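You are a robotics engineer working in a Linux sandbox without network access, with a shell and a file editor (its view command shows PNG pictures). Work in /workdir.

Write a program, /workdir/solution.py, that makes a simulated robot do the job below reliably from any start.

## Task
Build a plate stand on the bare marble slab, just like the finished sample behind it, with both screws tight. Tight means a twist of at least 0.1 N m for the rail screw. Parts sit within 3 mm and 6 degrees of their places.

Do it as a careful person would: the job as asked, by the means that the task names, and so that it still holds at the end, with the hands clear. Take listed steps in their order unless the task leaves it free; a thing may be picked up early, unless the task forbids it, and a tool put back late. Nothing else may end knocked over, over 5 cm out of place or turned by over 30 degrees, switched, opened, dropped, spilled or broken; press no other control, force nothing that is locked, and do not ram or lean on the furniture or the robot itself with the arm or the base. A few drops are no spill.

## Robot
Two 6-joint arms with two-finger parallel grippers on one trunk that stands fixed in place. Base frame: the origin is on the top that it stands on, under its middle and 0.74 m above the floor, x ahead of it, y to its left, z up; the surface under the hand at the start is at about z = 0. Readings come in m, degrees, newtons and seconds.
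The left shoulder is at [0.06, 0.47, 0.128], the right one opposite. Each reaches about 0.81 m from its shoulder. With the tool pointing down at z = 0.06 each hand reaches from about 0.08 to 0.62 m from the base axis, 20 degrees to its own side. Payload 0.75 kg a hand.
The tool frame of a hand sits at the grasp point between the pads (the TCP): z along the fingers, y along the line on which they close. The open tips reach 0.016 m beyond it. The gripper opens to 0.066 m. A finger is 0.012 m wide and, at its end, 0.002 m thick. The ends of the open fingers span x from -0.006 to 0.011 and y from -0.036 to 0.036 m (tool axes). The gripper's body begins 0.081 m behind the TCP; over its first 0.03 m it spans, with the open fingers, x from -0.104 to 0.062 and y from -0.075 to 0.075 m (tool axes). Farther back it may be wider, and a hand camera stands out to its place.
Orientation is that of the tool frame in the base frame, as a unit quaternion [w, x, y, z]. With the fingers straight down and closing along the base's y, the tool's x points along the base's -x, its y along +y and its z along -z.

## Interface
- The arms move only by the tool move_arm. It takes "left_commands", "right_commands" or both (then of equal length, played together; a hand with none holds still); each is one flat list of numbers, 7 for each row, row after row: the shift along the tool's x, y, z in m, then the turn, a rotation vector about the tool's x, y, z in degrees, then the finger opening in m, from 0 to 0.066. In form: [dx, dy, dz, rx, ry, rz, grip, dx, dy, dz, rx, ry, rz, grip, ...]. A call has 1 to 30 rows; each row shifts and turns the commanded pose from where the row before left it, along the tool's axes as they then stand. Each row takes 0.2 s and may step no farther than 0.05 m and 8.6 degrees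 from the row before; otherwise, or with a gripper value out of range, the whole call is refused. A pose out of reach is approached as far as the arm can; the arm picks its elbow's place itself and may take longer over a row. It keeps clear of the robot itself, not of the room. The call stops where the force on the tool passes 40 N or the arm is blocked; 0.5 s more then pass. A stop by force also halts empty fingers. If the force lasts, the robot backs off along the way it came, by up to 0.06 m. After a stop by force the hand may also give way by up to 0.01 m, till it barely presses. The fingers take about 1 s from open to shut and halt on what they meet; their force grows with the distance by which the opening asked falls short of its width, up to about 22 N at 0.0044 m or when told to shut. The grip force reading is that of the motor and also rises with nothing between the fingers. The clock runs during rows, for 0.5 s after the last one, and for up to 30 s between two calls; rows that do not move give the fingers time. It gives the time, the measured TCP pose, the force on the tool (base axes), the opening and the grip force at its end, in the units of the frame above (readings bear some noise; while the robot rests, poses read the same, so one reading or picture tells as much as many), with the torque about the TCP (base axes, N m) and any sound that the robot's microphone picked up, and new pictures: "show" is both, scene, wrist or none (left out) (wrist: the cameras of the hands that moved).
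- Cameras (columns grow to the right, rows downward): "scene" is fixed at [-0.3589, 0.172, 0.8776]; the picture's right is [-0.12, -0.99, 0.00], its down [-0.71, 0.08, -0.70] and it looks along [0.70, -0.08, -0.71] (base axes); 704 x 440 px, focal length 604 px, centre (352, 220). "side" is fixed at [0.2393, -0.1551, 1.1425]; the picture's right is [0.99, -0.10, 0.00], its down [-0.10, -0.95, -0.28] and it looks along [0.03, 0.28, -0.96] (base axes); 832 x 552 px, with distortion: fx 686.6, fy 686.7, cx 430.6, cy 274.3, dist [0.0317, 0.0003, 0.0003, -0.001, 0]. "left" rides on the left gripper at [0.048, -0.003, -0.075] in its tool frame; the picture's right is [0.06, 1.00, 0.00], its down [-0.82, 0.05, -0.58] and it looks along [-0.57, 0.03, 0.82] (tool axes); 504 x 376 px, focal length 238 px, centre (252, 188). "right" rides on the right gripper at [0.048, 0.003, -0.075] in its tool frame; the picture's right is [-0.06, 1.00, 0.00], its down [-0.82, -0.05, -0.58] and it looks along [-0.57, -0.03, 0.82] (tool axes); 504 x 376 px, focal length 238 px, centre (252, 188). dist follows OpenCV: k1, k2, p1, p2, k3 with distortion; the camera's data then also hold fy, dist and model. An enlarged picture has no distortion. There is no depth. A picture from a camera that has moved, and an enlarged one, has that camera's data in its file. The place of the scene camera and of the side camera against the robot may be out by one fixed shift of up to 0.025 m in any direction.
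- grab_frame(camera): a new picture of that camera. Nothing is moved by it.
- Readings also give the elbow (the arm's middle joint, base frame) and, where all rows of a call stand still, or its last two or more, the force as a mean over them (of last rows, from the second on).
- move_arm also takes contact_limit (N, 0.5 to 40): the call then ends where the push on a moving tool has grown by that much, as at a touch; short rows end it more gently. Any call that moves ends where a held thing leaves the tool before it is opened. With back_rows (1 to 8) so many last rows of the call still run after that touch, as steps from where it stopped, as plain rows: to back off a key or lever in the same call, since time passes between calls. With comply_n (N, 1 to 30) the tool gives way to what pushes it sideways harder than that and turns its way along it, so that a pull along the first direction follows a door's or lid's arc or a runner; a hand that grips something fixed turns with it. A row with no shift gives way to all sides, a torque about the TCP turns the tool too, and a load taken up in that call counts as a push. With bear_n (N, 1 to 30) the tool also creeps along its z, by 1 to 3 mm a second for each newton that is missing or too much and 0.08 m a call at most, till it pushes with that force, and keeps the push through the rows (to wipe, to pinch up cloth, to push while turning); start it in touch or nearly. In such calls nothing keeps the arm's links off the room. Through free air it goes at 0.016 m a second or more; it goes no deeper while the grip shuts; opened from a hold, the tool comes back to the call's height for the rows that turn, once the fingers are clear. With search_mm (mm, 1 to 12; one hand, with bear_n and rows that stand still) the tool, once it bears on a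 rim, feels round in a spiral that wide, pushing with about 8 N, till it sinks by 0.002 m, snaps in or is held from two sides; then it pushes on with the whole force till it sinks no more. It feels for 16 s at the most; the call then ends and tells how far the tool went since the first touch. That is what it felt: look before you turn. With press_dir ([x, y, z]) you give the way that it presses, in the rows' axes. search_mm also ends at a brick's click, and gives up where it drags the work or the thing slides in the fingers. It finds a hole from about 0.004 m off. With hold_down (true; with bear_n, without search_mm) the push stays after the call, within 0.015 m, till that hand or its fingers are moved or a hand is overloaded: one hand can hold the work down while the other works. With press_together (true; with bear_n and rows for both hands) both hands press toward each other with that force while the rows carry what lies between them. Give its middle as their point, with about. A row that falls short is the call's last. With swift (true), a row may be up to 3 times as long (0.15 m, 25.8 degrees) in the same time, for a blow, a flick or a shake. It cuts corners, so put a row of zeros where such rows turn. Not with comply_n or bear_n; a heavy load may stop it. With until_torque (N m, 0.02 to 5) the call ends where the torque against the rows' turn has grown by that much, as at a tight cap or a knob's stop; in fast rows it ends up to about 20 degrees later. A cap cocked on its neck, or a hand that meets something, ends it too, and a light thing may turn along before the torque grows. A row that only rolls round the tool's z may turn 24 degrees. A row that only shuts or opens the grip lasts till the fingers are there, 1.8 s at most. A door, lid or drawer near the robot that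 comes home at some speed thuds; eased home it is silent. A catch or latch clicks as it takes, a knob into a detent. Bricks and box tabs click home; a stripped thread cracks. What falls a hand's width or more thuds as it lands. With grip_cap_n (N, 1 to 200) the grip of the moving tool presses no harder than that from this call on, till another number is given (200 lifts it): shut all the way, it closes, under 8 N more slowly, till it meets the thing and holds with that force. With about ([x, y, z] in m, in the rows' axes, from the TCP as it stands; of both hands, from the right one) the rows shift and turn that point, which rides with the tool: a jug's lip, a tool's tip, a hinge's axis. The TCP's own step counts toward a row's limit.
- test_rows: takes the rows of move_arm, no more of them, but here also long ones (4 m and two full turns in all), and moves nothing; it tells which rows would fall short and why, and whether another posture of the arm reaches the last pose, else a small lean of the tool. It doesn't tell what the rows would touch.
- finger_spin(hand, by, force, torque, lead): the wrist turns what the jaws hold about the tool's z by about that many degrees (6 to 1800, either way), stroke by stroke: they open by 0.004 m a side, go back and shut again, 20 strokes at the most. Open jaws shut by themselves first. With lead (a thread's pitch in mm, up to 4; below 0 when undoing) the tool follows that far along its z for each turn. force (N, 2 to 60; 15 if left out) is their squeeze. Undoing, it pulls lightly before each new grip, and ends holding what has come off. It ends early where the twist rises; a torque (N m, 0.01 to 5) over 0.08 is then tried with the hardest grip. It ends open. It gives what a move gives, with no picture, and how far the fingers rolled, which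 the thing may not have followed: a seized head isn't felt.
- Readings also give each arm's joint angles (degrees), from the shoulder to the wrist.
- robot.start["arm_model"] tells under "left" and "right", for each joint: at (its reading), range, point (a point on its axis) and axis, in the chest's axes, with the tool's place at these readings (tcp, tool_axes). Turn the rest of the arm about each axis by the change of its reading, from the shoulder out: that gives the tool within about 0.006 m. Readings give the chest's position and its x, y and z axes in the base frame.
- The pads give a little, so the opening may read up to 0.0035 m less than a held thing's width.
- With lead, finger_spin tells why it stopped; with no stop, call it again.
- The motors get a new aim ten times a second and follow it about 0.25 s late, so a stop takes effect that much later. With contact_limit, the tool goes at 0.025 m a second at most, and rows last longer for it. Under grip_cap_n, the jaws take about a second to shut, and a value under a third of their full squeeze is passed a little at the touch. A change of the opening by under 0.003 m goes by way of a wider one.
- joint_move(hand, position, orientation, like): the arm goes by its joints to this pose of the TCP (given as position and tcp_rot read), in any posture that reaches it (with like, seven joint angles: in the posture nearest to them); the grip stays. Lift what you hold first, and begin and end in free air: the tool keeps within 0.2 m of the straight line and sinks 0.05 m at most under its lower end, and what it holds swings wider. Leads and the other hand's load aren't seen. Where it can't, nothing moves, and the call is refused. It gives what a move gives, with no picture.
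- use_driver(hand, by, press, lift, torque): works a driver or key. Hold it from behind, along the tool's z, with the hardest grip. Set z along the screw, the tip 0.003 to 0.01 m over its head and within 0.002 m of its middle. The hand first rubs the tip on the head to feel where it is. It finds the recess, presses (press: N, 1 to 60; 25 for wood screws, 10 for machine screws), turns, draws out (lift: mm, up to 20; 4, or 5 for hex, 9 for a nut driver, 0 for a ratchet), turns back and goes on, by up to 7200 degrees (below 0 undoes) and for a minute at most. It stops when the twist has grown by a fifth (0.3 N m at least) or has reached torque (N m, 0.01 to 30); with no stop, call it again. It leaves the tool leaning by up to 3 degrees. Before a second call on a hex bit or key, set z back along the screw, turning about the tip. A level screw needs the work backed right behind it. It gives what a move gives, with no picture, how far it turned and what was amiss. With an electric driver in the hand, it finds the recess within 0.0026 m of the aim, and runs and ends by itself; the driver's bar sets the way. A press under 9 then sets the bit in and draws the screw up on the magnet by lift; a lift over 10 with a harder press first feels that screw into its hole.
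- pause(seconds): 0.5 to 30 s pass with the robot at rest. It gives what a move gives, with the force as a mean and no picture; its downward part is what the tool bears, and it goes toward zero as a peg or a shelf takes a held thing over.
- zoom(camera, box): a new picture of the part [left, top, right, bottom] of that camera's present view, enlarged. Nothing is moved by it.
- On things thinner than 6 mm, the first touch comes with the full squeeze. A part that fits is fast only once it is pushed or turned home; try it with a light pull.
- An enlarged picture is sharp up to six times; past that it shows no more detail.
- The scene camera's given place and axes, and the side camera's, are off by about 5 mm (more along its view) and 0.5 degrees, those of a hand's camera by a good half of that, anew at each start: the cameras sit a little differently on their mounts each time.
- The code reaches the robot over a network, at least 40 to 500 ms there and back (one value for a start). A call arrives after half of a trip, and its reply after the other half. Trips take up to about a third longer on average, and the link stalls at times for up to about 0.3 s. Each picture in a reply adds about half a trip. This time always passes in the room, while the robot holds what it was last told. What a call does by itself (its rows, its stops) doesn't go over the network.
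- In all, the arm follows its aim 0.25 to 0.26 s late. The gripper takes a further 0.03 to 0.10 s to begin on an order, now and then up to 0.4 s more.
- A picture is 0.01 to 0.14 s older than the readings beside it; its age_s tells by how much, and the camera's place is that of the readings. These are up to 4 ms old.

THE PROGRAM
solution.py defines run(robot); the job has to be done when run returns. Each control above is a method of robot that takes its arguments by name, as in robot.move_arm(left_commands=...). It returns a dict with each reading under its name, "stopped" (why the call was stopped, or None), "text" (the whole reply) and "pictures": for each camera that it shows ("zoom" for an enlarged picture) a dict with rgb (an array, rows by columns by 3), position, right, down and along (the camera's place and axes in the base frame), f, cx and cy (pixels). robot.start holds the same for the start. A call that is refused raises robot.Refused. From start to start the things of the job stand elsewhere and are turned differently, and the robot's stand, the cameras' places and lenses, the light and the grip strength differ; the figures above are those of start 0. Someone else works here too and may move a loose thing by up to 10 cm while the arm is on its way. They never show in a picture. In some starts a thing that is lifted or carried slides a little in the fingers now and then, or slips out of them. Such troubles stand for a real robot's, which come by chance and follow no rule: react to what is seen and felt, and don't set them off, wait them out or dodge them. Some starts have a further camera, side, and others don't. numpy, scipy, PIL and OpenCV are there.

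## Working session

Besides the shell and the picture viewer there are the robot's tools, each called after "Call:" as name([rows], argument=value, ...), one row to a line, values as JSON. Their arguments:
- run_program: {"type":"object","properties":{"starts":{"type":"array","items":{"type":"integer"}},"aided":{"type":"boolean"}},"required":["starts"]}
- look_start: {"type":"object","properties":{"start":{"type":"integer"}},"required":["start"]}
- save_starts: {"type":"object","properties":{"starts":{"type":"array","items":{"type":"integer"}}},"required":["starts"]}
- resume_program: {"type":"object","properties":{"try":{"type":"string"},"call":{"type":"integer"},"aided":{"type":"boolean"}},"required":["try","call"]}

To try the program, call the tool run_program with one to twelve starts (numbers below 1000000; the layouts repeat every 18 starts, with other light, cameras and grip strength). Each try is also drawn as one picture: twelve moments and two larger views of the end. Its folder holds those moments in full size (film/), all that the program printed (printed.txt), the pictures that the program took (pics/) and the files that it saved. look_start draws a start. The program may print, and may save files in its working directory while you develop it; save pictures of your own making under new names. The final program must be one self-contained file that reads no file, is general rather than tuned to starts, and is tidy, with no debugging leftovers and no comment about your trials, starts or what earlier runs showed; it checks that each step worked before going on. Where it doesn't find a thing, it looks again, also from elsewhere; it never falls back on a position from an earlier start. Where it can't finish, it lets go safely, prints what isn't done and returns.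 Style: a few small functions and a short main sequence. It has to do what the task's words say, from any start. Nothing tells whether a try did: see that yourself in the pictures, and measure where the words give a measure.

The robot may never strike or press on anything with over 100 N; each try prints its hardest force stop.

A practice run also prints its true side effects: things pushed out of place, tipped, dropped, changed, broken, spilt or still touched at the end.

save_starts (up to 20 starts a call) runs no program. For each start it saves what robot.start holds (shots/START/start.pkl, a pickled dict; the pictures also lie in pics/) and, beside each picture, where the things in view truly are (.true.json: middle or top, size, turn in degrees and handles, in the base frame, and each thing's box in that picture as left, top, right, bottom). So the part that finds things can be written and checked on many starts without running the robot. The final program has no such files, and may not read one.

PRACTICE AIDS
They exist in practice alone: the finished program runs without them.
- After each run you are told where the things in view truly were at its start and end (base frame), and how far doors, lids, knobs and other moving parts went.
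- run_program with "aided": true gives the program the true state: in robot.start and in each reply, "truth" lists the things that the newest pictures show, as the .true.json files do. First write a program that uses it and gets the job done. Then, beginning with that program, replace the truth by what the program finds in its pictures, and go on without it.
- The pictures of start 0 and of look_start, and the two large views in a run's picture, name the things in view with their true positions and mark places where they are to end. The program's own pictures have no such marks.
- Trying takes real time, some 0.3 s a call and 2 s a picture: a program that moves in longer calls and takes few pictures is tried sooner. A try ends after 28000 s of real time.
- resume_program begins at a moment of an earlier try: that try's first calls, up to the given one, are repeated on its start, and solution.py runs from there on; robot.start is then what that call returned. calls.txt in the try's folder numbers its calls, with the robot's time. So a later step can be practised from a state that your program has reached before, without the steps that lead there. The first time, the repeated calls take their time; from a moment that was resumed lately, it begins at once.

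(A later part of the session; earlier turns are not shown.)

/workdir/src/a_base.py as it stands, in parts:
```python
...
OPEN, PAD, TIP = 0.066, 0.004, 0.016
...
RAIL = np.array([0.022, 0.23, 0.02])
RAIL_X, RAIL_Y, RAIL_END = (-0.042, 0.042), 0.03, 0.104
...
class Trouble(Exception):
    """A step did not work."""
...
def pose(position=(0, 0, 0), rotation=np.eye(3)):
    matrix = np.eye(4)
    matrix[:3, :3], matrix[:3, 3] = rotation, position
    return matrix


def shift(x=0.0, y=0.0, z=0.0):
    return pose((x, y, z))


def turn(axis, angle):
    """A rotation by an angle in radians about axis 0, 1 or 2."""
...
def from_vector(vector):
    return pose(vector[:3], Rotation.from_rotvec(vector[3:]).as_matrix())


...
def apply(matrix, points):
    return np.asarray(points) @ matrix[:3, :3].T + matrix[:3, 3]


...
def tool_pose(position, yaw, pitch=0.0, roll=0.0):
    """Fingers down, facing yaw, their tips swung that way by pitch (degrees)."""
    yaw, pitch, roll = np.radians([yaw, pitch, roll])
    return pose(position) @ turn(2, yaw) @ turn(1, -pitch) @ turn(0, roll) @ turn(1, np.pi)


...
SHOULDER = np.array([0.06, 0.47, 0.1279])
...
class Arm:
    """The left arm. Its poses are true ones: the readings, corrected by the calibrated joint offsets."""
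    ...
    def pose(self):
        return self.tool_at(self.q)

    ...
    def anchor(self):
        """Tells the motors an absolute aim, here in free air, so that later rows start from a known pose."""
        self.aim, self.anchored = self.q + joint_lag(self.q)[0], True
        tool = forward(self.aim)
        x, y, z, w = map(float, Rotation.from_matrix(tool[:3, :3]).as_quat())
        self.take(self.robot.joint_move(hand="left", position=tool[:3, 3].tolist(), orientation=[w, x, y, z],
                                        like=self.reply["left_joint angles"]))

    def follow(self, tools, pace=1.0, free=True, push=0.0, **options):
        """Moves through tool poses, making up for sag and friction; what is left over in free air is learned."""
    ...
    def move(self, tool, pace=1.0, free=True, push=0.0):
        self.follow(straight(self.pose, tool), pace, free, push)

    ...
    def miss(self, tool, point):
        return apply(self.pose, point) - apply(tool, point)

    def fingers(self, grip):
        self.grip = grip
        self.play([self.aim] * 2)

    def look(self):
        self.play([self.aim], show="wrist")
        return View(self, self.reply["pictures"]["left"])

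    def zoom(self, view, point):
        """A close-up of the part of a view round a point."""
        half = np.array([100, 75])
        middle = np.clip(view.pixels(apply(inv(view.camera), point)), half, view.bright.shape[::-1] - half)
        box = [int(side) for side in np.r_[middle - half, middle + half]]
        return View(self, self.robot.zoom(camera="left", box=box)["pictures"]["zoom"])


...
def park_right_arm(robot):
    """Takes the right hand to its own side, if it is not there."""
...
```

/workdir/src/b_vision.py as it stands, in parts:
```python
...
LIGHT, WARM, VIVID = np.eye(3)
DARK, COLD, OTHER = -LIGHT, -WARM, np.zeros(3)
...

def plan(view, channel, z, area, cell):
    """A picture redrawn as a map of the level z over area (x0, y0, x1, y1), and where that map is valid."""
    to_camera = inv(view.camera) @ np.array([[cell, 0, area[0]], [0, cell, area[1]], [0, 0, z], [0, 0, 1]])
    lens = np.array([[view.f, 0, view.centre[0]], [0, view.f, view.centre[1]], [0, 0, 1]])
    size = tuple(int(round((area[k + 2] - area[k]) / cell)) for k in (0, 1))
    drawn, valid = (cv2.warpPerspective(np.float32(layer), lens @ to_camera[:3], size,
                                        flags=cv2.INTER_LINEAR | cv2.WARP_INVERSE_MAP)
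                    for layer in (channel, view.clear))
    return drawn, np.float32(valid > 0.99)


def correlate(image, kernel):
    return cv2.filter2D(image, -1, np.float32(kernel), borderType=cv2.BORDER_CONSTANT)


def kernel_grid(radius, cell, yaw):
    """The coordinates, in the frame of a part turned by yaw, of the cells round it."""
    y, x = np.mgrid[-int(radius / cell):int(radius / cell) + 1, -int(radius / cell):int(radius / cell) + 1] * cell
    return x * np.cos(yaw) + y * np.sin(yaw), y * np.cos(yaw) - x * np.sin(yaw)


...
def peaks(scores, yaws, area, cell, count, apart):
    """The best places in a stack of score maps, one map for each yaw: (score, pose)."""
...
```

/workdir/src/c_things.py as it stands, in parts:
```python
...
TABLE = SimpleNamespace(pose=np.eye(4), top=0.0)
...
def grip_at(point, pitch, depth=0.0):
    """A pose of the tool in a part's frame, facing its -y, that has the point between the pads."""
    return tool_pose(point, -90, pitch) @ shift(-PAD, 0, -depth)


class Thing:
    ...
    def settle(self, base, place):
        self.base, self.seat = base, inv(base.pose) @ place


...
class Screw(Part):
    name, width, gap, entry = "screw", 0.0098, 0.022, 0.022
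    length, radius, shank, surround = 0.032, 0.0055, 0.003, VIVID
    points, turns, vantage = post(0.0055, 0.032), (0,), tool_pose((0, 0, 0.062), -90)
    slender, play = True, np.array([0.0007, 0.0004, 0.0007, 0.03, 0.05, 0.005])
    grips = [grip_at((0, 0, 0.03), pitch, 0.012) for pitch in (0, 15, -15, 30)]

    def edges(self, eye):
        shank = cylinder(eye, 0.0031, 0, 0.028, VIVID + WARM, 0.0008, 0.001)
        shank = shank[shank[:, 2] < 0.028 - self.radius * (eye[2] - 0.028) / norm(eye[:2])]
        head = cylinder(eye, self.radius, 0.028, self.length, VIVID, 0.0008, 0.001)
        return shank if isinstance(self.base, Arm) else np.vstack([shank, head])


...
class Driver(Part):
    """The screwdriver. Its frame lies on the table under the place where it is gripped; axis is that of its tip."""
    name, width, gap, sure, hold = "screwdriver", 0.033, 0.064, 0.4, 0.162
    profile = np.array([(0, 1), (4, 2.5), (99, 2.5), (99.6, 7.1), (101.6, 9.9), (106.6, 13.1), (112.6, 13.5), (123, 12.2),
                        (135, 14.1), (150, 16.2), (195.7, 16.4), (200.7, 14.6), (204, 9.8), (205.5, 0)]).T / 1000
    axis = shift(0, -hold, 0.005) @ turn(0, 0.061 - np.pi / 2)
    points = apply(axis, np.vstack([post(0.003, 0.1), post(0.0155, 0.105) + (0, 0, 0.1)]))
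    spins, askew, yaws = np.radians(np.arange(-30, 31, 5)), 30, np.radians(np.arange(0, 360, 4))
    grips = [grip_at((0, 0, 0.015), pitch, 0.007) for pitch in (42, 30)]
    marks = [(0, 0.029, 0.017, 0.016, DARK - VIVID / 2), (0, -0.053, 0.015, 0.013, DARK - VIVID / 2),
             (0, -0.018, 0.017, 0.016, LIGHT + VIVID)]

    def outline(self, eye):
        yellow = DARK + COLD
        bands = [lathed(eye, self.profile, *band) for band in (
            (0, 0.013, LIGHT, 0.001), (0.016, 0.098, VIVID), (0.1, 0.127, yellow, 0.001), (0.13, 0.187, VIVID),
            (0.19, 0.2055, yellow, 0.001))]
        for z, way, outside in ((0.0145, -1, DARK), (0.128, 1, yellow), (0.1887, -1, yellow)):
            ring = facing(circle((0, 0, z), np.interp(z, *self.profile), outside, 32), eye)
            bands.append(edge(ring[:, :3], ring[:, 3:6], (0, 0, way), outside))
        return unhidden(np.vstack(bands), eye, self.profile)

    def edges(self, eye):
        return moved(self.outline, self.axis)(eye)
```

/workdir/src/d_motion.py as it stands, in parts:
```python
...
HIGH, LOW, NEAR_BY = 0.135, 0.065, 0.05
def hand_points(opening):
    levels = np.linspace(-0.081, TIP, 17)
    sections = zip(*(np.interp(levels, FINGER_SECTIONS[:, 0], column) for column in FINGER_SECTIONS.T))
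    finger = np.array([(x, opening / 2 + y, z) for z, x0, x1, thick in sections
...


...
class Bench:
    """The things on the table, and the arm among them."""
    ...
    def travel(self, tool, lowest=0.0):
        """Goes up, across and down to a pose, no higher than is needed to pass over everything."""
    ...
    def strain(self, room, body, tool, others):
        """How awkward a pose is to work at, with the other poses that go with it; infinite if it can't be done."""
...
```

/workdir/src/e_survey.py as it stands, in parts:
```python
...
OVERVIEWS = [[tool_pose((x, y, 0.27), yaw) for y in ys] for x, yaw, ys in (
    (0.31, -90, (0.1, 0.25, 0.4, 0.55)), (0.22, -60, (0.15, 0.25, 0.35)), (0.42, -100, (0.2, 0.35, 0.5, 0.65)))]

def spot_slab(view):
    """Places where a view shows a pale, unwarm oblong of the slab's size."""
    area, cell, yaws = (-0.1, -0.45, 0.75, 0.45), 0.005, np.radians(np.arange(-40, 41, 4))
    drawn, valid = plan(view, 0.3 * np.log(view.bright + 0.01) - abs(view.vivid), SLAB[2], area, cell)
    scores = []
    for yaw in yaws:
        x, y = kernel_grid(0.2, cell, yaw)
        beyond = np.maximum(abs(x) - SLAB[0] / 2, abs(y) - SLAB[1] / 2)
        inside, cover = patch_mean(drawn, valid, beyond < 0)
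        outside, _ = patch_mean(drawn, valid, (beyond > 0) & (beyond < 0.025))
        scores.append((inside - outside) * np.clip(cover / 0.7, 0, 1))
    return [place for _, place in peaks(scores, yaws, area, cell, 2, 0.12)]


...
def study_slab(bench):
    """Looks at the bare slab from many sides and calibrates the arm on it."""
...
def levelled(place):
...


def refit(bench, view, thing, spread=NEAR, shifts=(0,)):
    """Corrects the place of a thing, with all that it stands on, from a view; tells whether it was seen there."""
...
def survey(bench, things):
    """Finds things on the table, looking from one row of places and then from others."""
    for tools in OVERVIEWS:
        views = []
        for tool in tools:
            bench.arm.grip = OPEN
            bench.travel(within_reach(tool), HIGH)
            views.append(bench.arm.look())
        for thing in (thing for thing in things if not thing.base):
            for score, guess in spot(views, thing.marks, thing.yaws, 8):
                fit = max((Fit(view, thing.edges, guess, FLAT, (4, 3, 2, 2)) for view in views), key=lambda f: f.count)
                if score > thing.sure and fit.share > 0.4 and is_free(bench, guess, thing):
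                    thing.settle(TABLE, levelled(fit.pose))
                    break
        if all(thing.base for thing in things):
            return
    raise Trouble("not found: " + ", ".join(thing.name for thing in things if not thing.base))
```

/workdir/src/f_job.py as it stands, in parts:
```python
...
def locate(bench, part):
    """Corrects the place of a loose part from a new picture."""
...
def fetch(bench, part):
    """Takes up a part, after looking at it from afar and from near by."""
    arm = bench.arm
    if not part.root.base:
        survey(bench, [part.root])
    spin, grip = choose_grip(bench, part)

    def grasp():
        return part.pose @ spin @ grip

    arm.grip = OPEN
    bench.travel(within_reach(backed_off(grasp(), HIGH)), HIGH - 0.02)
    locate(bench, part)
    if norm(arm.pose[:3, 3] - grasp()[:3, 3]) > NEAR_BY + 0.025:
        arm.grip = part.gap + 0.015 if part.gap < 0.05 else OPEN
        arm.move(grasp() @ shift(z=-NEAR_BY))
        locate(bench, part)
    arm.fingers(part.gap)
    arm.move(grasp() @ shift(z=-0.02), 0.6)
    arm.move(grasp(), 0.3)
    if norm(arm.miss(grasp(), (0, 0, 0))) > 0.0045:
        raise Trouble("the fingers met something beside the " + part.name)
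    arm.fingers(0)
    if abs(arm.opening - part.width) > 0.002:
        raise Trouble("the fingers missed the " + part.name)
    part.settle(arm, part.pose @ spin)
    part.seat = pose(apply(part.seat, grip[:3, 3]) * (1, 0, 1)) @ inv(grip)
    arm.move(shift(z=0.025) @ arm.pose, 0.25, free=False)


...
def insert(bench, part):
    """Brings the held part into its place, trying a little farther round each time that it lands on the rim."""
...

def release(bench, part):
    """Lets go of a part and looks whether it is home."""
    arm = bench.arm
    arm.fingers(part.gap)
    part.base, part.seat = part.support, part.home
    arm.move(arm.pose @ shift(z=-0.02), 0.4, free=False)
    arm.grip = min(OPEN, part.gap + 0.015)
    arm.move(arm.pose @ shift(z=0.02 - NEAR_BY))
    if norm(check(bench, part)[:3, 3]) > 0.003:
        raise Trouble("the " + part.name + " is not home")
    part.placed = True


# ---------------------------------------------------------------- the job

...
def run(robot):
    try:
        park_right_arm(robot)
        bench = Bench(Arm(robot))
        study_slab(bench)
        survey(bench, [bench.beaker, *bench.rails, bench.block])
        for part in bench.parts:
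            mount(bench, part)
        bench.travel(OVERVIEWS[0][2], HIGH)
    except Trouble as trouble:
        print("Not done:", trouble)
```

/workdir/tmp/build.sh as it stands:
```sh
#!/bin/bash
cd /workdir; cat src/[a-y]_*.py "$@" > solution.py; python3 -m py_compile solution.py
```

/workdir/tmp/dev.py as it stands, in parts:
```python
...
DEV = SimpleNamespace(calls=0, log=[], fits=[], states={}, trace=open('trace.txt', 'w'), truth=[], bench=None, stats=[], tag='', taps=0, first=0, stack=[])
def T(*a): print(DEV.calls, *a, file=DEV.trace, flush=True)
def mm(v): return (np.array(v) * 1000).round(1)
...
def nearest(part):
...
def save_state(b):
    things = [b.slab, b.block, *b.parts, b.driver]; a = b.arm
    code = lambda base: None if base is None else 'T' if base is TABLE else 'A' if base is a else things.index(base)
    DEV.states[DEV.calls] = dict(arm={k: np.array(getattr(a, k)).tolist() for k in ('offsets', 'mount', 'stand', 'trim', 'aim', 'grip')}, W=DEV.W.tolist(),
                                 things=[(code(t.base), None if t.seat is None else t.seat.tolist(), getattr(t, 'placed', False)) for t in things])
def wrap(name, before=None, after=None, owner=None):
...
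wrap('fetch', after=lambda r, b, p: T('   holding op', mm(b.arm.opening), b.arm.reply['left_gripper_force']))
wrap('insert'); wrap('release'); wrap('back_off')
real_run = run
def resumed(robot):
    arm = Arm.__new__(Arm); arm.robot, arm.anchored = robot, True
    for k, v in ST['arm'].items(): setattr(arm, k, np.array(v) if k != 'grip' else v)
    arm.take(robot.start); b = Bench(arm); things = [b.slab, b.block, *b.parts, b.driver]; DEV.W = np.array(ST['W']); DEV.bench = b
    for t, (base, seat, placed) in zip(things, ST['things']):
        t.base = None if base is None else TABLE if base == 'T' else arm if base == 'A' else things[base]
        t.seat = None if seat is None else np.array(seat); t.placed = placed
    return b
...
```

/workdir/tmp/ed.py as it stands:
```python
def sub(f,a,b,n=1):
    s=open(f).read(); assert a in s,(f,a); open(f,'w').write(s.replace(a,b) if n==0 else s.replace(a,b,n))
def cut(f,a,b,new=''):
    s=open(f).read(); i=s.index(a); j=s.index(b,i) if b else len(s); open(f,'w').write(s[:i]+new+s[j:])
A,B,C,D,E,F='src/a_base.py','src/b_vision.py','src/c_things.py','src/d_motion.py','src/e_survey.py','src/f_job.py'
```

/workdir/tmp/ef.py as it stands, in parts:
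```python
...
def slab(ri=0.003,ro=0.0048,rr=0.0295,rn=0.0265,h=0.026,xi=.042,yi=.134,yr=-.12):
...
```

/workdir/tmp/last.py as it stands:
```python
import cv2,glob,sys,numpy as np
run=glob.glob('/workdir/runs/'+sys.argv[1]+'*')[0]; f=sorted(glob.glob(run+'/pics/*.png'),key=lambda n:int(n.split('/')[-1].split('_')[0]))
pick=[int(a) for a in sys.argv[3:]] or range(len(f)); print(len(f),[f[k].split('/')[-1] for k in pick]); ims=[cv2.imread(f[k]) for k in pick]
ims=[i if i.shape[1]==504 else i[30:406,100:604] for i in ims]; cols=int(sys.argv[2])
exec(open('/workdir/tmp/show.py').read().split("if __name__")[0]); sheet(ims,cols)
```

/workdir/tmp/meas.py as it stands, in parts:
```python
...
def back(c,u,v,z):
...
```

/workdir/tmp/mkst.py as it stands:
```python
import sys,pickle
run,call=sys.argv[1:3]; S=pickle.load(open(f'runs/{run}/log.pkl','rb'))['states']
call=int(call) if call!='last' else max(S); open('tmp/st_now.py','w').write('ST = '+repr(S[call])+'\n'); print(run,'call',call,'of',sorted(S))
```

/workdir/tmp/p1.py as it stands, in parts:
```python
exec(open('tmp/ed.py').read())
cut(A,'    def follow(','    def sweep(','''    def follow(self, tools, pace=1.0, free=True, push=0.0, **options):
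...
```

View /workdir/tmp/a.png

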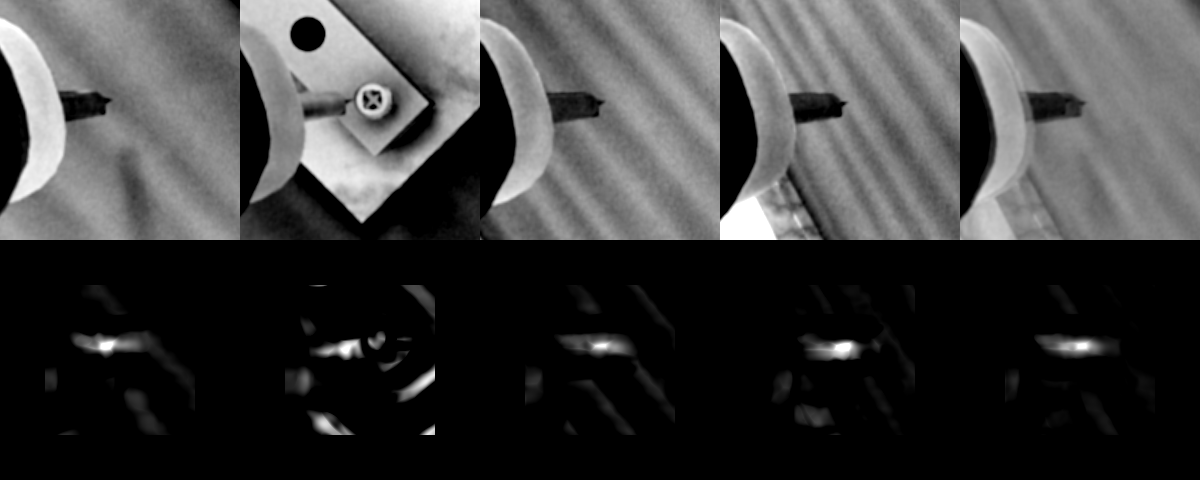

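```bash
cd /workdir; cp -r src old/src_032; cat > tmp/p2.py <<'EOF'
exec(open('tmp/ed.py').read())
sub(B,'''def plan(view, channel, z, area, cell):
    """A picture redrawn as a map of the level z over area (x0, y0, x1, y1), and where that map is valid."""
    to_camera = inv(view.camera) @ np.array(''','''def plan(view, channel, z, area, cell, frame=np.eye(4)):
    """A picture redrawn as a map of the level z over area (x0, y0, x1, y1), and where that map is valid."""
    to_camera = inv(view.camera) @ frame @ np.array(''')
sub(C,'"screwdriver", 0.033, 0.064, 0.4, 0.162','"screwdriver", 0.033, 0.064, 0.4, 0.172')
sub(C,'''    grips = [grip_at((0, 0, 0.015), pitch, 0.007) for pitch in (42, 30)]
    marks = [(0, 0.029, 0.017, 0.016, DARK - VIVID / 2), (0, -0.053, 0.015, 0.013, DARK - VIVID / 2),
             (0, -0.018, 0.017, 0.016, LIGHT + VIVID)]
''','''    grips = [grip_at((0, 0, 0.0155), pitch, 0.007) for pitch in (44, 35)]
    marks = [(0, 0.019, 0.017, 0.016, DARK - VIVID / 2), (0, -0.063, 0.015, 0.013, DARK - VIVID / 2),
             (0, -0.028, 0.017, 0.016, LIGHT + VIVID)]

    @property
    def tip(self):
        return apply(self.seat, self.axis[:3, 3])

    @property
    def middle(self):
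        return apply(self.seat @ self.axis, (0, 0, self.hold))

    def point_at(self, tip):
        """Notes that it has turned in the fingers, so that its tip is here."""
        old, new = (way / norm(way) for way in (self.tip - self.middle, tip - self.middle))
        turned = from_vector([*tip, *np.cross(old, new) / np.sinc(np.arccos(min(old @ new, 1)) / np.pi)])
        self.seat = turned @ pose(-self.tip) @ self.seat
''')
sub(E,'''for part in bench.parts
                        if part is not thing''','''for part in (*bench.parts, bench.driver)
                        if part is not thing''')
sub(E,'''    for tools in OVERVIEWS:
''','''    behind = [[bench.slab.pose @ tool for tool in tools] for tools in BEHIND_VIEWS]
    for tools in behind + OVERVIEWS if bench.driver in things else OVERVIEWS + behind:
''')
sub(E,'''

def spot_slab''','''BEHIND_VIEWS = [[tool_pose((x, y, z), yaw, 10) for y in (0.18, 0.06)] for x, z, yaw in ((0.15, 0.17, -90), (0.08, 0.2, -50))]


def spot_slab''')
s=open(F).read(); i=s.index('# ---------------------------------------------------------------- the job')
open(F,'w').write(s[:i].rstrip('\n')+'\n\n\n')
EOF
python3 tmp/p2.py; mv src/f_job.py src/f_parts.py
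cat > src/g_driver.py <<'EOF'
# ---------------------------------------------------------------- the screwdriver

PRESS, TWIST, STROKE, LIFT = 8.0, 0.25, (155, -140), 0.008


def let_go(arm, part):
    arm.fingers(part.gap)
    arm.move(arm.pose @ shift(z=-0.02), 0.4, free=False)
    arm.grip = min(OPEN, part.gap + 0.015)
    arm.move(arm.pose @ shift(z=0.02 - NEAR_BY))


def take_driver(bench):
    """Takes up the screwdriver. If it lies too far off for a straight grip, it is first set down nearer."""
    arm, driver = bench.arm, bench.driver
    for _ in range(3):
        fetch(bench, driver)
        if abs(driver.tip[1]) < 0.035:
            return
        bench.travel(shift(y=0.08, z=-0.024) @ arm.pose)
        driver.base = None
        let_go(arm, driver)
    raise Trouble("the hand can't get a straight grip on the screwdriver")


def swing_upright(bench):
    """Swings the screwdriver in the fingers till it points along them, with its tip set against a rail."""
    arm, driver = bench.arm, bench.driver
    middle, (x, _, z) = driver.middle, driver.tip - driver.middle
    start, end = np.arctan2(-x, z), middle[0] / driver.hold

    def tool(lean, back=0.0):
        length, level = (np.interp(lean, (start - 0.25, start), ends)
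                         for ends in ((driver.hold, np.hypot(x, z)), (0.027, 0.02)))
        place = (RAIL_X[1] - RAIL[0] / 2 - 0.0025 - back - length * np.sin(lean), 0.05, level + length * np.cos(lean))
        return bench.slab.pose @ tool_pose(place, 0) @ pose(-middle)

    bench.travel(tool(start, 0.025), LOW)
    arm.move(tool(start), 0.3, free=False)
    arm.follow([tool(lean) for lean in np.linspace(start, end - 0.015, 12)], 0.3, free=False)
    driver.point_at(np.array([0, 0, middle[2] + driver.hold]))
    arm.move(shift(z=0.025) @ tool(end, 0.015), 0.3, free=False)


def find_tip(bench):
    """Finds the tip in the hand, as the end of a bar that is darker than the bare table behind it."""
    arm, driver, area, cell = bench.arm, bench.driver, (-0.03, -0.03, 0.03, 0.03), 0.00025
    x, y = kernel_grid(0.01, cell, 0)
    x += 0.0025
    beyond = np.hypot(np.maximum(x, 0), y) - 0.0027
    inside, outside = beyond < -0.0004, abs(beyond - 0.00125) < 0.00075
    for place in (0.08, 0.0, 0.14):
        bench.travel(bench.slab.pose @ tool_pose((-0.125, place, 0.05 + driver.tip[2]), -45), LOW)
        view = arm.zoom(arm.look(), apply(arm.pose, driver.tip))
        drawn, valid = plan(view, np.log(view.bright + 0.01), driver.tip[2], area, cell, arm.pose)
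        steps = np.array([correlate(drawn, (outside & side) / (outside & side).sum() - (inside & side) / (inside & side).sum())
                          for side in ((x < 0) & (y < 0), (x < 0) & (y > 0), x > 0.7 * abs(y))])
        scores = np.pad((steps.min(0) + steps.mean(0))[45:-45, 45:-45], 45)
        (score, tip), (rival, _) = peaks([scores], [0], area, cell, 2, 0.008)
        if score > max(0.4, 1.3 * rival):
            return driver.point_at(np.r_[tip[:2, 3], driver.tip[2]])
    raise Trouble("the tip of the screwdriver is not seen")


def drive(bench, screw):
    """Turns a screw stroke by stroke, till the wrist feels that it is tight."""
    arm, rail, height = bench.arm, screw.support, -0.003
    find_tip(bench)

    def over(lift, roll):
        head = apply(rail.pose @ screw.home, (0, 0, screw.length + height + lift))
        ahead = np.degrees(np.arctan2(*(head - SHOULDER)[1::-1]))
        return tool_pose(head, ahead + roll) @ pose(-bench.driver.tip)

    def roll():
        return np.degrees(arm.q[5])

    def is_tight():
        for _ in range(5):
            arm.follow([over(0, roll() - 4)], free=False, push=PRESS)
            if arm.reply["left_wrist_torque"][2] > TWIST:
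                return True
        return False

    bench.travel(over(0.025, STROKE[0]), LOW)
    refit(bench, arm.look(), rail)
    for _ in range(14):
        arm.follow([over(LIFT, angle) for angle in np.linspace(roll(), STROKE[0], 30)])
        arm.move(over(0, STROKE[0]), 0.2, free=False)
        try:
            arm.follow([over(0, angle) for angle in np.linspace(*STROKE, 40)], free=False, push=PRESS, until_torque=TWIST)
        except Trouble:
            screw.tight = is_tight()
        height += arm.miss(over(0, roll()), bench.driver.tip)[2]
        arm.move(over(LIFT, roll()), 0.4, free=False)
        if not arm.anchored:
            arm.anchor()
        if screw.tight:
            screw.home = screw.seat = screw.home @ shift(z=-screw.travel)
            return
    raise Trouble("a screw does not come tight")


def first_free(bench, ways):
    """The first of some lists of tool poses that the hand can go through."""
    room, body = bench.room(), hand_points(bench.driver.gap)
    for tools in ways:
        if bench.strain(room, body, tools[-1], tools) < np.inf:
            return tools
    raise Trouble("the screwdriver can't be put back")


def put_back(bench):
    """Swings the screwdriver back by lowering it about its tip, and lays it where it lay, or as near as can be reached."""
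    arm, driver, grip = bench.arm, bench.driver, bench.driver.grip
    centre = driver.home @ shift(y=-0.07)
    rest, = first_free(bench, ([shift(y=0.0015 * abs(angle)) @ centre @ turn(2, np.radians(angle)) @ shift(y=0.07) @ grip]
                               for angle in sorted(range(-20, 21, 2), key=abs)))
    lying, slope = rest @ inv(grip), np.arcsin(driver.axis[2, 2])
    arc = [pose(lying[:3, :3] @ [0, np.cos(angle) - np.cos(slope), np.sin(angle) - np.sin(slope)] * driver.hold) @ rest
           for angle in np.linspace(np.arcsin(-grip[2, 2]) + 0.05, slope + 0.015, 12)]
    arc = first_free(bench, ([shift(y=y) @ tool for tool in arc] for y in np.arange(0, 0.15, 0.01)))
    bench.travel(arc[0], LOW)
    arm.follow(arc, 0.3, free=False)
    driver.seat = inv(grip)
    arm.move(shift(z=0.003) @ rest, 0.4, free=False)
    arm.move(rest, 0.2, free=False)
    driver.settle(TABLE, lying)
    let_go(arm, driver)
    locate(bench, driver)


def tighten(bench):
    """Tightens the screws with the screwdriver, and puts it back."""
    if bench.held:
        put_back(bench)
    if not all(screw.tight for screw in bench.screws):
        take_driver(bench)
        swing_upright(bench)
        for screw in bench.screws:
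            if not screw.tight:
                drive(bench, screw)
        put_back(bench)


EOF
cat > src/h_job.py <<'EOF'
# ---------------------------------------------------------------- the job

def back_off(bench):
    """Gets the hand into free air after something went wrong."""
    arm, part = bench.arm, bench.held
    if part and arm.opening < part.width - 0.003:
        part.base = part = None
    if not part:
        arm.fingers(min(OPEN, arm.opening + 0.012))
    arm.move(shift(z=0.03) @ arm.pose, 0.4, free=False)
    arm.anchor()


def mount(bench, part):
    """Takes a part to its place."""
    if part.base is not bench.arm:
        fetch(bench, part)
    insert(bench, part)
    release(bench, part)


def attempt(step, bench, *parts):
    """Does a step, and goes back over it if it did not work."""
    for tries_left in range(3, -1, -1):
        try:
            return step(bench, *parts)
        except Trouble as trouble:
            if not tries_left:
                raise
            print("Trying again:", trouble)
            back_off(bench)


def run(robot):
    try:
        park_right_arm(robot)
        bench = Bench(Arm(robot))
        study_slab(bench)
        survey(bench, [bench.beaker, *bench.rails, bench.block])
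        for part in (bench.beaker, *bench.rails, *bench.screws):
            attempt(mount, bench, part)
        attempt(tighten, bench)
        for peg in bench.pegs:
            attempt(mount, bench, peg)
        bench.travel(OVERVIEWS[0][2], HIGH)
    except Trouble as trouble:
        print("Not done:", trouble)
EOF
cat > tmp/p3.py <<'EOF'
exec(open('tmp/ed.py').read())
sub('tmp/ed.py',"'src/f_job.py'","'src/f_parts.py'; G,H='src/g_driver.py','src/h_job.py'")
exec(open('tmp/ed.py').read())
sub(C,'''length, radius, shank, surround = 0.032, 0.0055, 0.003, VIVID''','''length, radius, shank, surround, travel, tight = 0.032, 0.0055, 0.003, VIVID, 0.006, False''')
sub(F,'''    part.settle(arm, part.pose @ spin)
''','''    if part.home is None:
        part.home = levelled(part.pose)
    part.grip = grip
    part.settle(arm, part.pose @ spin)
''')
sub(F,'''    part.settle(arm, part.pose @ spin)
    part.seat = pose(apply(part.seat, grip[:3, 3]) * (1, 0, 1)) @ inv(grip)
''','''    part.settle(arm, part.pose @ spin)
    part.seat = pose(apply(part.seat, grip[:3, 3]) * (1, 0, 1)) @ inv(spin @ grip if part.askew else grip)
''')
sub(F,'''    arm = bench.arm
    arm.fingers(part.gap)
    part.base, part.seat = part.support, part.home
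    arm.move(arm.pose @ shift(z=-0.02), 0.4, free=False)
    arm.grip = min(OPEN, part.gap + 0.015)
    arm.move(arm.pose @ shift(z=0.02 - NEAR_BY))
''','''    part.base, part.seat = part.support, part.home
    let_go(bench.arm, part)
''')
s=open(G).read(); i=s.index('def let_go'); j=s.index('def take_driver'); open(G,'w').write(s[:i]+s[j:]); sub(F,'def release(',s[i:j]+'def release(')
sub('tmp/dev.py',"wrap('insert');","""def tipped(r, b): T('   tip', mm(b.driver.tip), nearest(b.driver))
def followed(r, arm, tools, *a, **k):
    if k.get('push'): T('     push tip', mm(arm.miss(tools[-1], DEV.bench.driver.tip)), 'z', mm(apply(arm.pose, DEV.bench.driver.tip)[2]), 'q5 %.0f' % np.degrees(arm.q[5]), 'Mz', arm.reply['left_wrist_torque'][2], 'op', mm(arm.opening))
def step_of(name):
    def before(b, *a): DEV.bench = b; save_state(b); T('===', name)
    return before
def peaked(r, *a):
    if DEV.stack[-1:] == ['find_tip']: T('   tip scores', ['%.2f' % s for s, p in r])
wrap('peaks', after=peaked); wrap('find_tip', after=tipped); wrap('follow', after=followed, owner=Arm)
for name in ('take_driver', 'swing_upright', 'put_back'): wrap(name, step_of(name))
wrap('drive', step_of('drive'), lambda r, b, s: DEV.stats.append('T'))
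wrap('insert');""")
sub('tmp/dev.py',"getattr(t, 'placed', False)) for t in things])","{k: (v.tolist() if isinstance(v, np.ndarray) else v) for k, v in vars(t).items() if k in ('placed', 'tight', 'home', 'grip')}) for t in things])")
sub('tmp/dev.py',"t.placed = placed","[setattr(t, k, np.array(v) if isinstance(v, list) else v) for k, v in (placed if isinstance(placed, dict) else {'placed': placed}).items()]")
EOF
python3 tmp/p3.py; cat > tmp/e13.py <<'EOF'
def experiment(robot):
    b = resumed(robot)
    attempt(tighten, b); save_state(b)
EOF
python3 tmp/mkst.py 026_start7 last; tmp/build.sh tmp/dev.py tmp/st_now.py tmp/e13.py; grep -n "def nearest" -A6 tmp/dev.py
```

```text
026_start7 call 233 of [29, 60, 88, 115, 145, 233]
25:def nearest(part):
26-    c = [t for t in DEV.truth if part.name in t['name'].split()[-1]]
27-    if not c or not DEV.bench.slab.base or part.root.base is None: return ''
28-    p = apply(DEV.W, part.pose[:3, 3]); t = min(c, key=lambda t: norm(np.array(t['centre'][:2]) - p[:2]))
29-    return 'true %s z%s tilt %s yaw %s' % (mm(t['centre'][:2]), mm(t['foot_top_z']), t['tilt'], t['yaw'])
30-def save_state(b):
31-    things = [b.slab, b.block, *b.parts, b.driver]; a = b.arm
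```

Call:
resume_program(try="026_start7", call=233, aided=true)

```text
start 7: the program ran to its end; ended at 845 s after 220 calls; force stops 0; side effects: none; picture: runs/033_start7/film.png
truly, at the start (base frame, m): beech rail middle [0.524, 0.302, 0.01], turned 107.0 degrees; short peg middle [0.266, 0.426, 0.039], turned 88.0 degrees; short peg middle [0.265, 0.39, 0.039], turned 88.0 degrees; short peg middle [0.263, 0.354, 0.039], turned 88.0 degrees; short peg middle [0.262, 0.318, 0.039], turned 88.0 degrees; short peg middle [0.26, 0.282, 0.039], turned 88.0 degrees; beech rail middle [0.404, 0.311, 0.01], turned -83.0 degrees; long peg middle [0.314, 0.424, 0.059], turned 88.0 degrees; long peg middle [0.313, 0.388, 0.059], turned 88.0 degrees; long peg middle [0.311, 0.353, 0.059], turned 88.0 degrees; long peg middle [0.31, 0.317, 0.059], turned 88.0 degrees; long peg middle [0.308, 0.281, 0.059], turned 88.0 degrees; cutlery beaker middle [0.545, 0.123, 0.043], turned 69.0 degrees; rail screw middle [0.259, 0.243, 0.022], turned 88.0 degrees; rail screw middle [0.307, 0.241, 0.022], turned 88.0 degrees; bare marble slab middle [0.35, 0.0, 0.016], turned -90.0 degrees
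truly, at the end (base frame, m): beech rail middle [0.393, 0.03, 0.028], turned 90.0 degrees; short peg middle [0.266, 0.428, 0.039], turned 87.0 degrees; short peg middle [0.264, 0.392, 0.039], turned 87.0 degrees; short peg middle [0.262, 0.356, 0.039], turned 87.0 degrees; short peg middle [0.261, 0.32, 0.039], turned 87.0 degrees; short peg middle [0.259, 0.284, 0.039], turned 87.0 degrees; beech rail middle [0.307, 0.03, 0.028], turned -90.0 degrees; long peg middle [0.314, 0.425, 0.059], turned 87.0 degrees; long peg middle [0.312, 0.389, 0.059], turned 87.0 degrees; long peg middle [0.31, 0.353, 0.059], turned 87.0 degrees; long peg middle [0.309, 0.317, 0.059], turned 87.0 degrees; long peg middle [0.307, 0.281, 0.059], turned 87.0 degrees; cutlery beaker middle [0.35, -0.122, 0.061], turned 39.0 degrees; rail screw middle [0.308, 0.134, 0.032], turned 45.0 degrees; rail screw middle [0.392, 0.134, 0.031], turned -12.0 degrees; filter bowl middle [0.36, -0.428, 0.08], turned -90.0 degrees
Trying again: the tip of the screwdriver is not seen
Trying again: the arm was stopped: stopped in row 12 (left hand): the held thing left the tool; the commanded pose is now the measured one
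Trying again: not found: screwdriver
, **k)
             ~^^^^^^^^^
  File "solution.py", line 981, in fetch
    survey(bench, [part.root])
    ~~~~~~^^^^^^^^^^^^^^^^^^^^
  File "solution.py", line 1318, in g
    try: r = f(*a, **k)
             ~^^^^^^^^^
  File "solution.py", line 925, in survey
    raise Trouble("not found: " + ", ".join(thing.name for thing in things if not thing.base))
<run_path>.Trouble: not found: screwdriver

!57 !67 !77 !111 !121 !131 T !149 !152 !187 !220 | 220 calls 667 s
```

```bash
cd /workdir; grep -v "zoom 2" runs/033_start7/trace.txt | cut -c1-220
```

```text
0 === take_driver
5 survey screwdriver [488.3 -76.1  -1.2]
6    grip [0] spin 5 q [ 44.1  59.8  41.8  37.8  49.5 -59.7]
9    refit screwdriver True 138 0.61 [-0.5  0.4 -0.3  0.1 -0.   0.2]
11    refit screwdriver True 94 0.49 [ 0.5  0.4 -0.  -0.1  0.  -0.2]
16    holding op 33.2 28.7
16 === swing_upright
22 === drive
27    tip scores ['1.28', '0.22']
27    tip [ -1.5   7.5 178.5] true [230.  80.] z[ 50. 257.] tilt 86 yaw -14.0
30    refit rail True 56 0.93 [ 0.3 -0.1  0.1  0.   0.  -0.3]
34      push tip [-2.1 -0.  -1.5] z 43.7 q5 -139 Mz 0.03 op 31.9
40      push tip [-1.5  0.9 -4.4] z 39.3 q5 -138 Mz 0.03 op 31.0
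46      push tip [-2.5 -2.5 -0.3] z 39.0 q5 -139 Mz -0.01 op 31.0
52      push tip [-2.6 -3.5 -0.1] z 38.9 q5 -139 Mz 0.01 op 31.0
57    ! move_arm stopped in row 29 (left hand): the torque grew by the amount asked; the commanded pose is now the measured one F [-1.7, 1.0, -1.6]
57 TROUBLE in follow : the arm was stopped: stopped in row 29 (left hand): the torque grew by the amount asked; the commanded pose is now the measured one
58      push tip [10.7 10.9 -7.7] z 31.3 q5 -29 Mz 0.07 op 31.0
59      push tip [10.7 10.8 -7.3] z 31.6 q5 -30 Mz 0.03 op 31.0
60      push tip [11.1 10.6 -6.9] z 32.1 q5 -30 Mz 0.06 op 31.0
61      push tip [10.9 10.7 -5. ] z 33.9 q5 -31 Mz 0.09 op 31.0
62      push tip [10.2 11.2 -6.6] z 32.4 q5 -31 Mz 0.09 op 31.2
67    ! move_arm stopped in row 28 (left hand): the torque grew by the amount asked; the commanded pose is now the measured one F [-0.1, 1.0, -2.4]
67 TROUBLE in follow : the arm was stopped: stopped in row 28 (left hand): the torque grew by the amount asked; the commanded pose is now the measured one
68      push tip [ 7.   7.9 -8.3] z 24.1 q5 -21 Mz 0.07 op 31.2
69      push tip [ 6.7  7.7 -8.1] z 24.2 q5 -21 Mz 0.07 op 31.2
70      push tip [ 7.1  7.5 -7.9] z 24.5 q5 -22 Mz 0.08 op 31.2
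71      push tip [ 7.2  7.6 -7.9] z 24.5 q5 -22 Mz 0.04 op 31.2
72      push tip [ 7.3  7.7 -7.7] z 24.7 q5 -23 Mz 0.03 op 31.2
77    ! move_arm stopped in row 30 (left hand): the torque grew by the amount asked; the commanded pose is now the measured one F [-4.2, 4.9, -4.3]
77 TROUBLE in follow : the arm was stopped: stopped in row 30 (left hand): the torque grew by the amount asked; the commanded pose is now the measured one
78      push tip [10.5 10.6 -5.6] z 19.1 q5 -35 Mz 0.08 op 31.2
79      push tip [10.6 10.4 -5.2] z 19.4 q5 -36 Mz 0.11 op 31.2
80      push tip [10.8 10.2 -5.8] z 18.9 q5 -36 Mz 0.14 op 31.2
81      push tip [10.9 10.1 -5.6] z 19.1 q5 -37 Mz 0.1 op 31.2
82      push tip [11.1  9.6 -5. ] z 19.6 q5 -37 Mz 0.06 op 31.2
88      push tip [-1.8  2.5 -4.5] z 15.2 q5 -139 Mz -0.01 op 31.7
94      push tip [-0.3  1.6 -3.2] z 12.0 q5 -139 Mz 0.06 op 31.2
100      push tip [ 1.4  3.4 -3.7] z 8.3 q5 -139 Mz 0.01 op 31.5
106      push tip [ 1.8  3.5 -3.7] z 4.6 q5 -139 Mz -0.02 op 31.2
111    ! move_arm stopped in row 16 (left hand): the torque grew by the amount asked; the commanded pose is now the measured one F [-3.7, 4.2, -2.6]
111 TROUBLE in follow : the arm was stopped: stopped in row 16 (left hand): the torque grew by the amount asked; the commanded pose is now the measured one
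112      push tip [ 2.9  1.6 -1.7] z 2.9 q5 73 Mz 0.11 op 31.0
113      push tip [ 2.9  1.9 -0.5] z 4.1 q5 72 Mz 0.11 op 31.0
114      push tip [ 3.1  2.1 -0.7] z 3.9 q5 71 Mz 0.15 op 31.0
115      push tip [ 3.1  2.3 -0.8] z 3.7 q5 70 Mz 0.1 op 31.0
116      push tip [ 2.9  2.5 -1.1] z 3.5 q5 70 Mz 0.17 op 31.0
121    ! move_arm stopped in row 15 (left hand): the torque grew by the amount asked; the commanded pose is now the measured one F [1.5, -0.8, 0.9]
121 TROUBLE in follow : the arm was stopped: stopped in row 15 (left hand): the torque grew by the amount asked; the commanded pose is now the measured one
122      push tip [ 3.9  2.6 -2.9] z 0.6 q5 78 Mz 0.06 op 31.0
123      push tip [ 4.1  2.9 -2.7] z 0.7 q5 77 Mz 0.19 op 31.0
124      push tip [ 4.4  3.1 -2.6] z 0.9 q5 77 Mz 0.16 op 31.0
125      push tip [ 3.3  4.4 -0.7] z 2.8 q5 76 Mz 0.13 op 31.0
126      push tip [ 4.5  3.6 -1.9] z 1.6 q5 75 Mz 0.05 op 31.0
131    ! move_arm stopped in row 14 (left hand): the torque grew by the amount asked; the commanded pose is now the measured one F [-2.2, 2.0, -2.3]
131 TROUBLE in follow : the arm was stopped: stopped in row 14 (left hand): the torque grew by the amount asked; the commanded pose is now the measured one
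132      push tip [ 8.2  4.7 -3.7] z -2.1 q5 78 Mz 0.26 op 31.2
134 === drive
139    tip scores ['0.32', '0.19']
144    tip scores ['0.27', '0.22']
149    tip scores ['0.27', '0.21']
149 TROUBLE in find_tip : the tip of the screwdriver is not seen
151 === put_back
152    ! move_arm stopped in row 12 (left hand): the held thing left the tool; the commanded pose is now the measured one F [4.3, -3.2, 1.8]
152 TROUBLE in follow : the arm was stopped: stopped in row 12 (left hand): the held thing left the tool; the commanded pose is now the measured one
155 === take_driver
187 TROUBLE in survey : not found: screwdriver
190 === take_driver
220 TROUBLE in survey : not found: screwdriver
220 Traceback (most recent call last):
  File "solution.py", line 1382, in run
    try: experiment(robot) if 'experiment' in globals() else real_run(robot)
         ~~~~~~~~~~^^^^^^^
  File "solution.py", line 1389, in experiment
    attempt(tighten, b); save_state(b)
    ~~~~~~~^^^^^^^^^^^^
  File "solution.py", line 1257, in attempt
    return step(bench, *parts)
  File "solution.py", line 1224, in tighten
    take_driver(bench)
    ~~~~~~~~~~~^^^^^^^
  File "solution.py", line 1318, in g
    try: r = f(*a, **k)
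             ~^^^^^^^^^
  File "solution.py", line 1103, in take_driver
    fetch(bench, driver)
    ~~~~~^^^^^^^^^^^^^^^
  File "solution.py", line 1318, in g
    try: r = f(*a, **k)
             ~^^^^^^^^^
  File "solution.py", line 981, in fetch
    survey(bench, [part.root])
    ~~~~~~^^^^^^^^^^^^^^^^^^^^
  File "solution.py", line 1318, in g
    try: r = f(*a, **k)
             ~^^^^^^^^^
  File "solution.py", line 925, in survey
    raise Trouble("not found: " + ", ".join(thing.name for thing in things if not thing.base))
<run_path>.Trouble: not found: screwdriver
```

```bash
cd /workdir; python3 tmp/last.py 033 4 4 5 6 7 8 9 10 11 12 13 14 15 | cut -c1-400
```

```text
43 ['300_left.png', '301_zoom.png', '304_left.png', '423_left.png', '424_zoom.png', '428_left.png', '429_zoom.png', '433_left.png', '434_zoom.png', '444_left.png', '446_left.png', '449_left.png']
```

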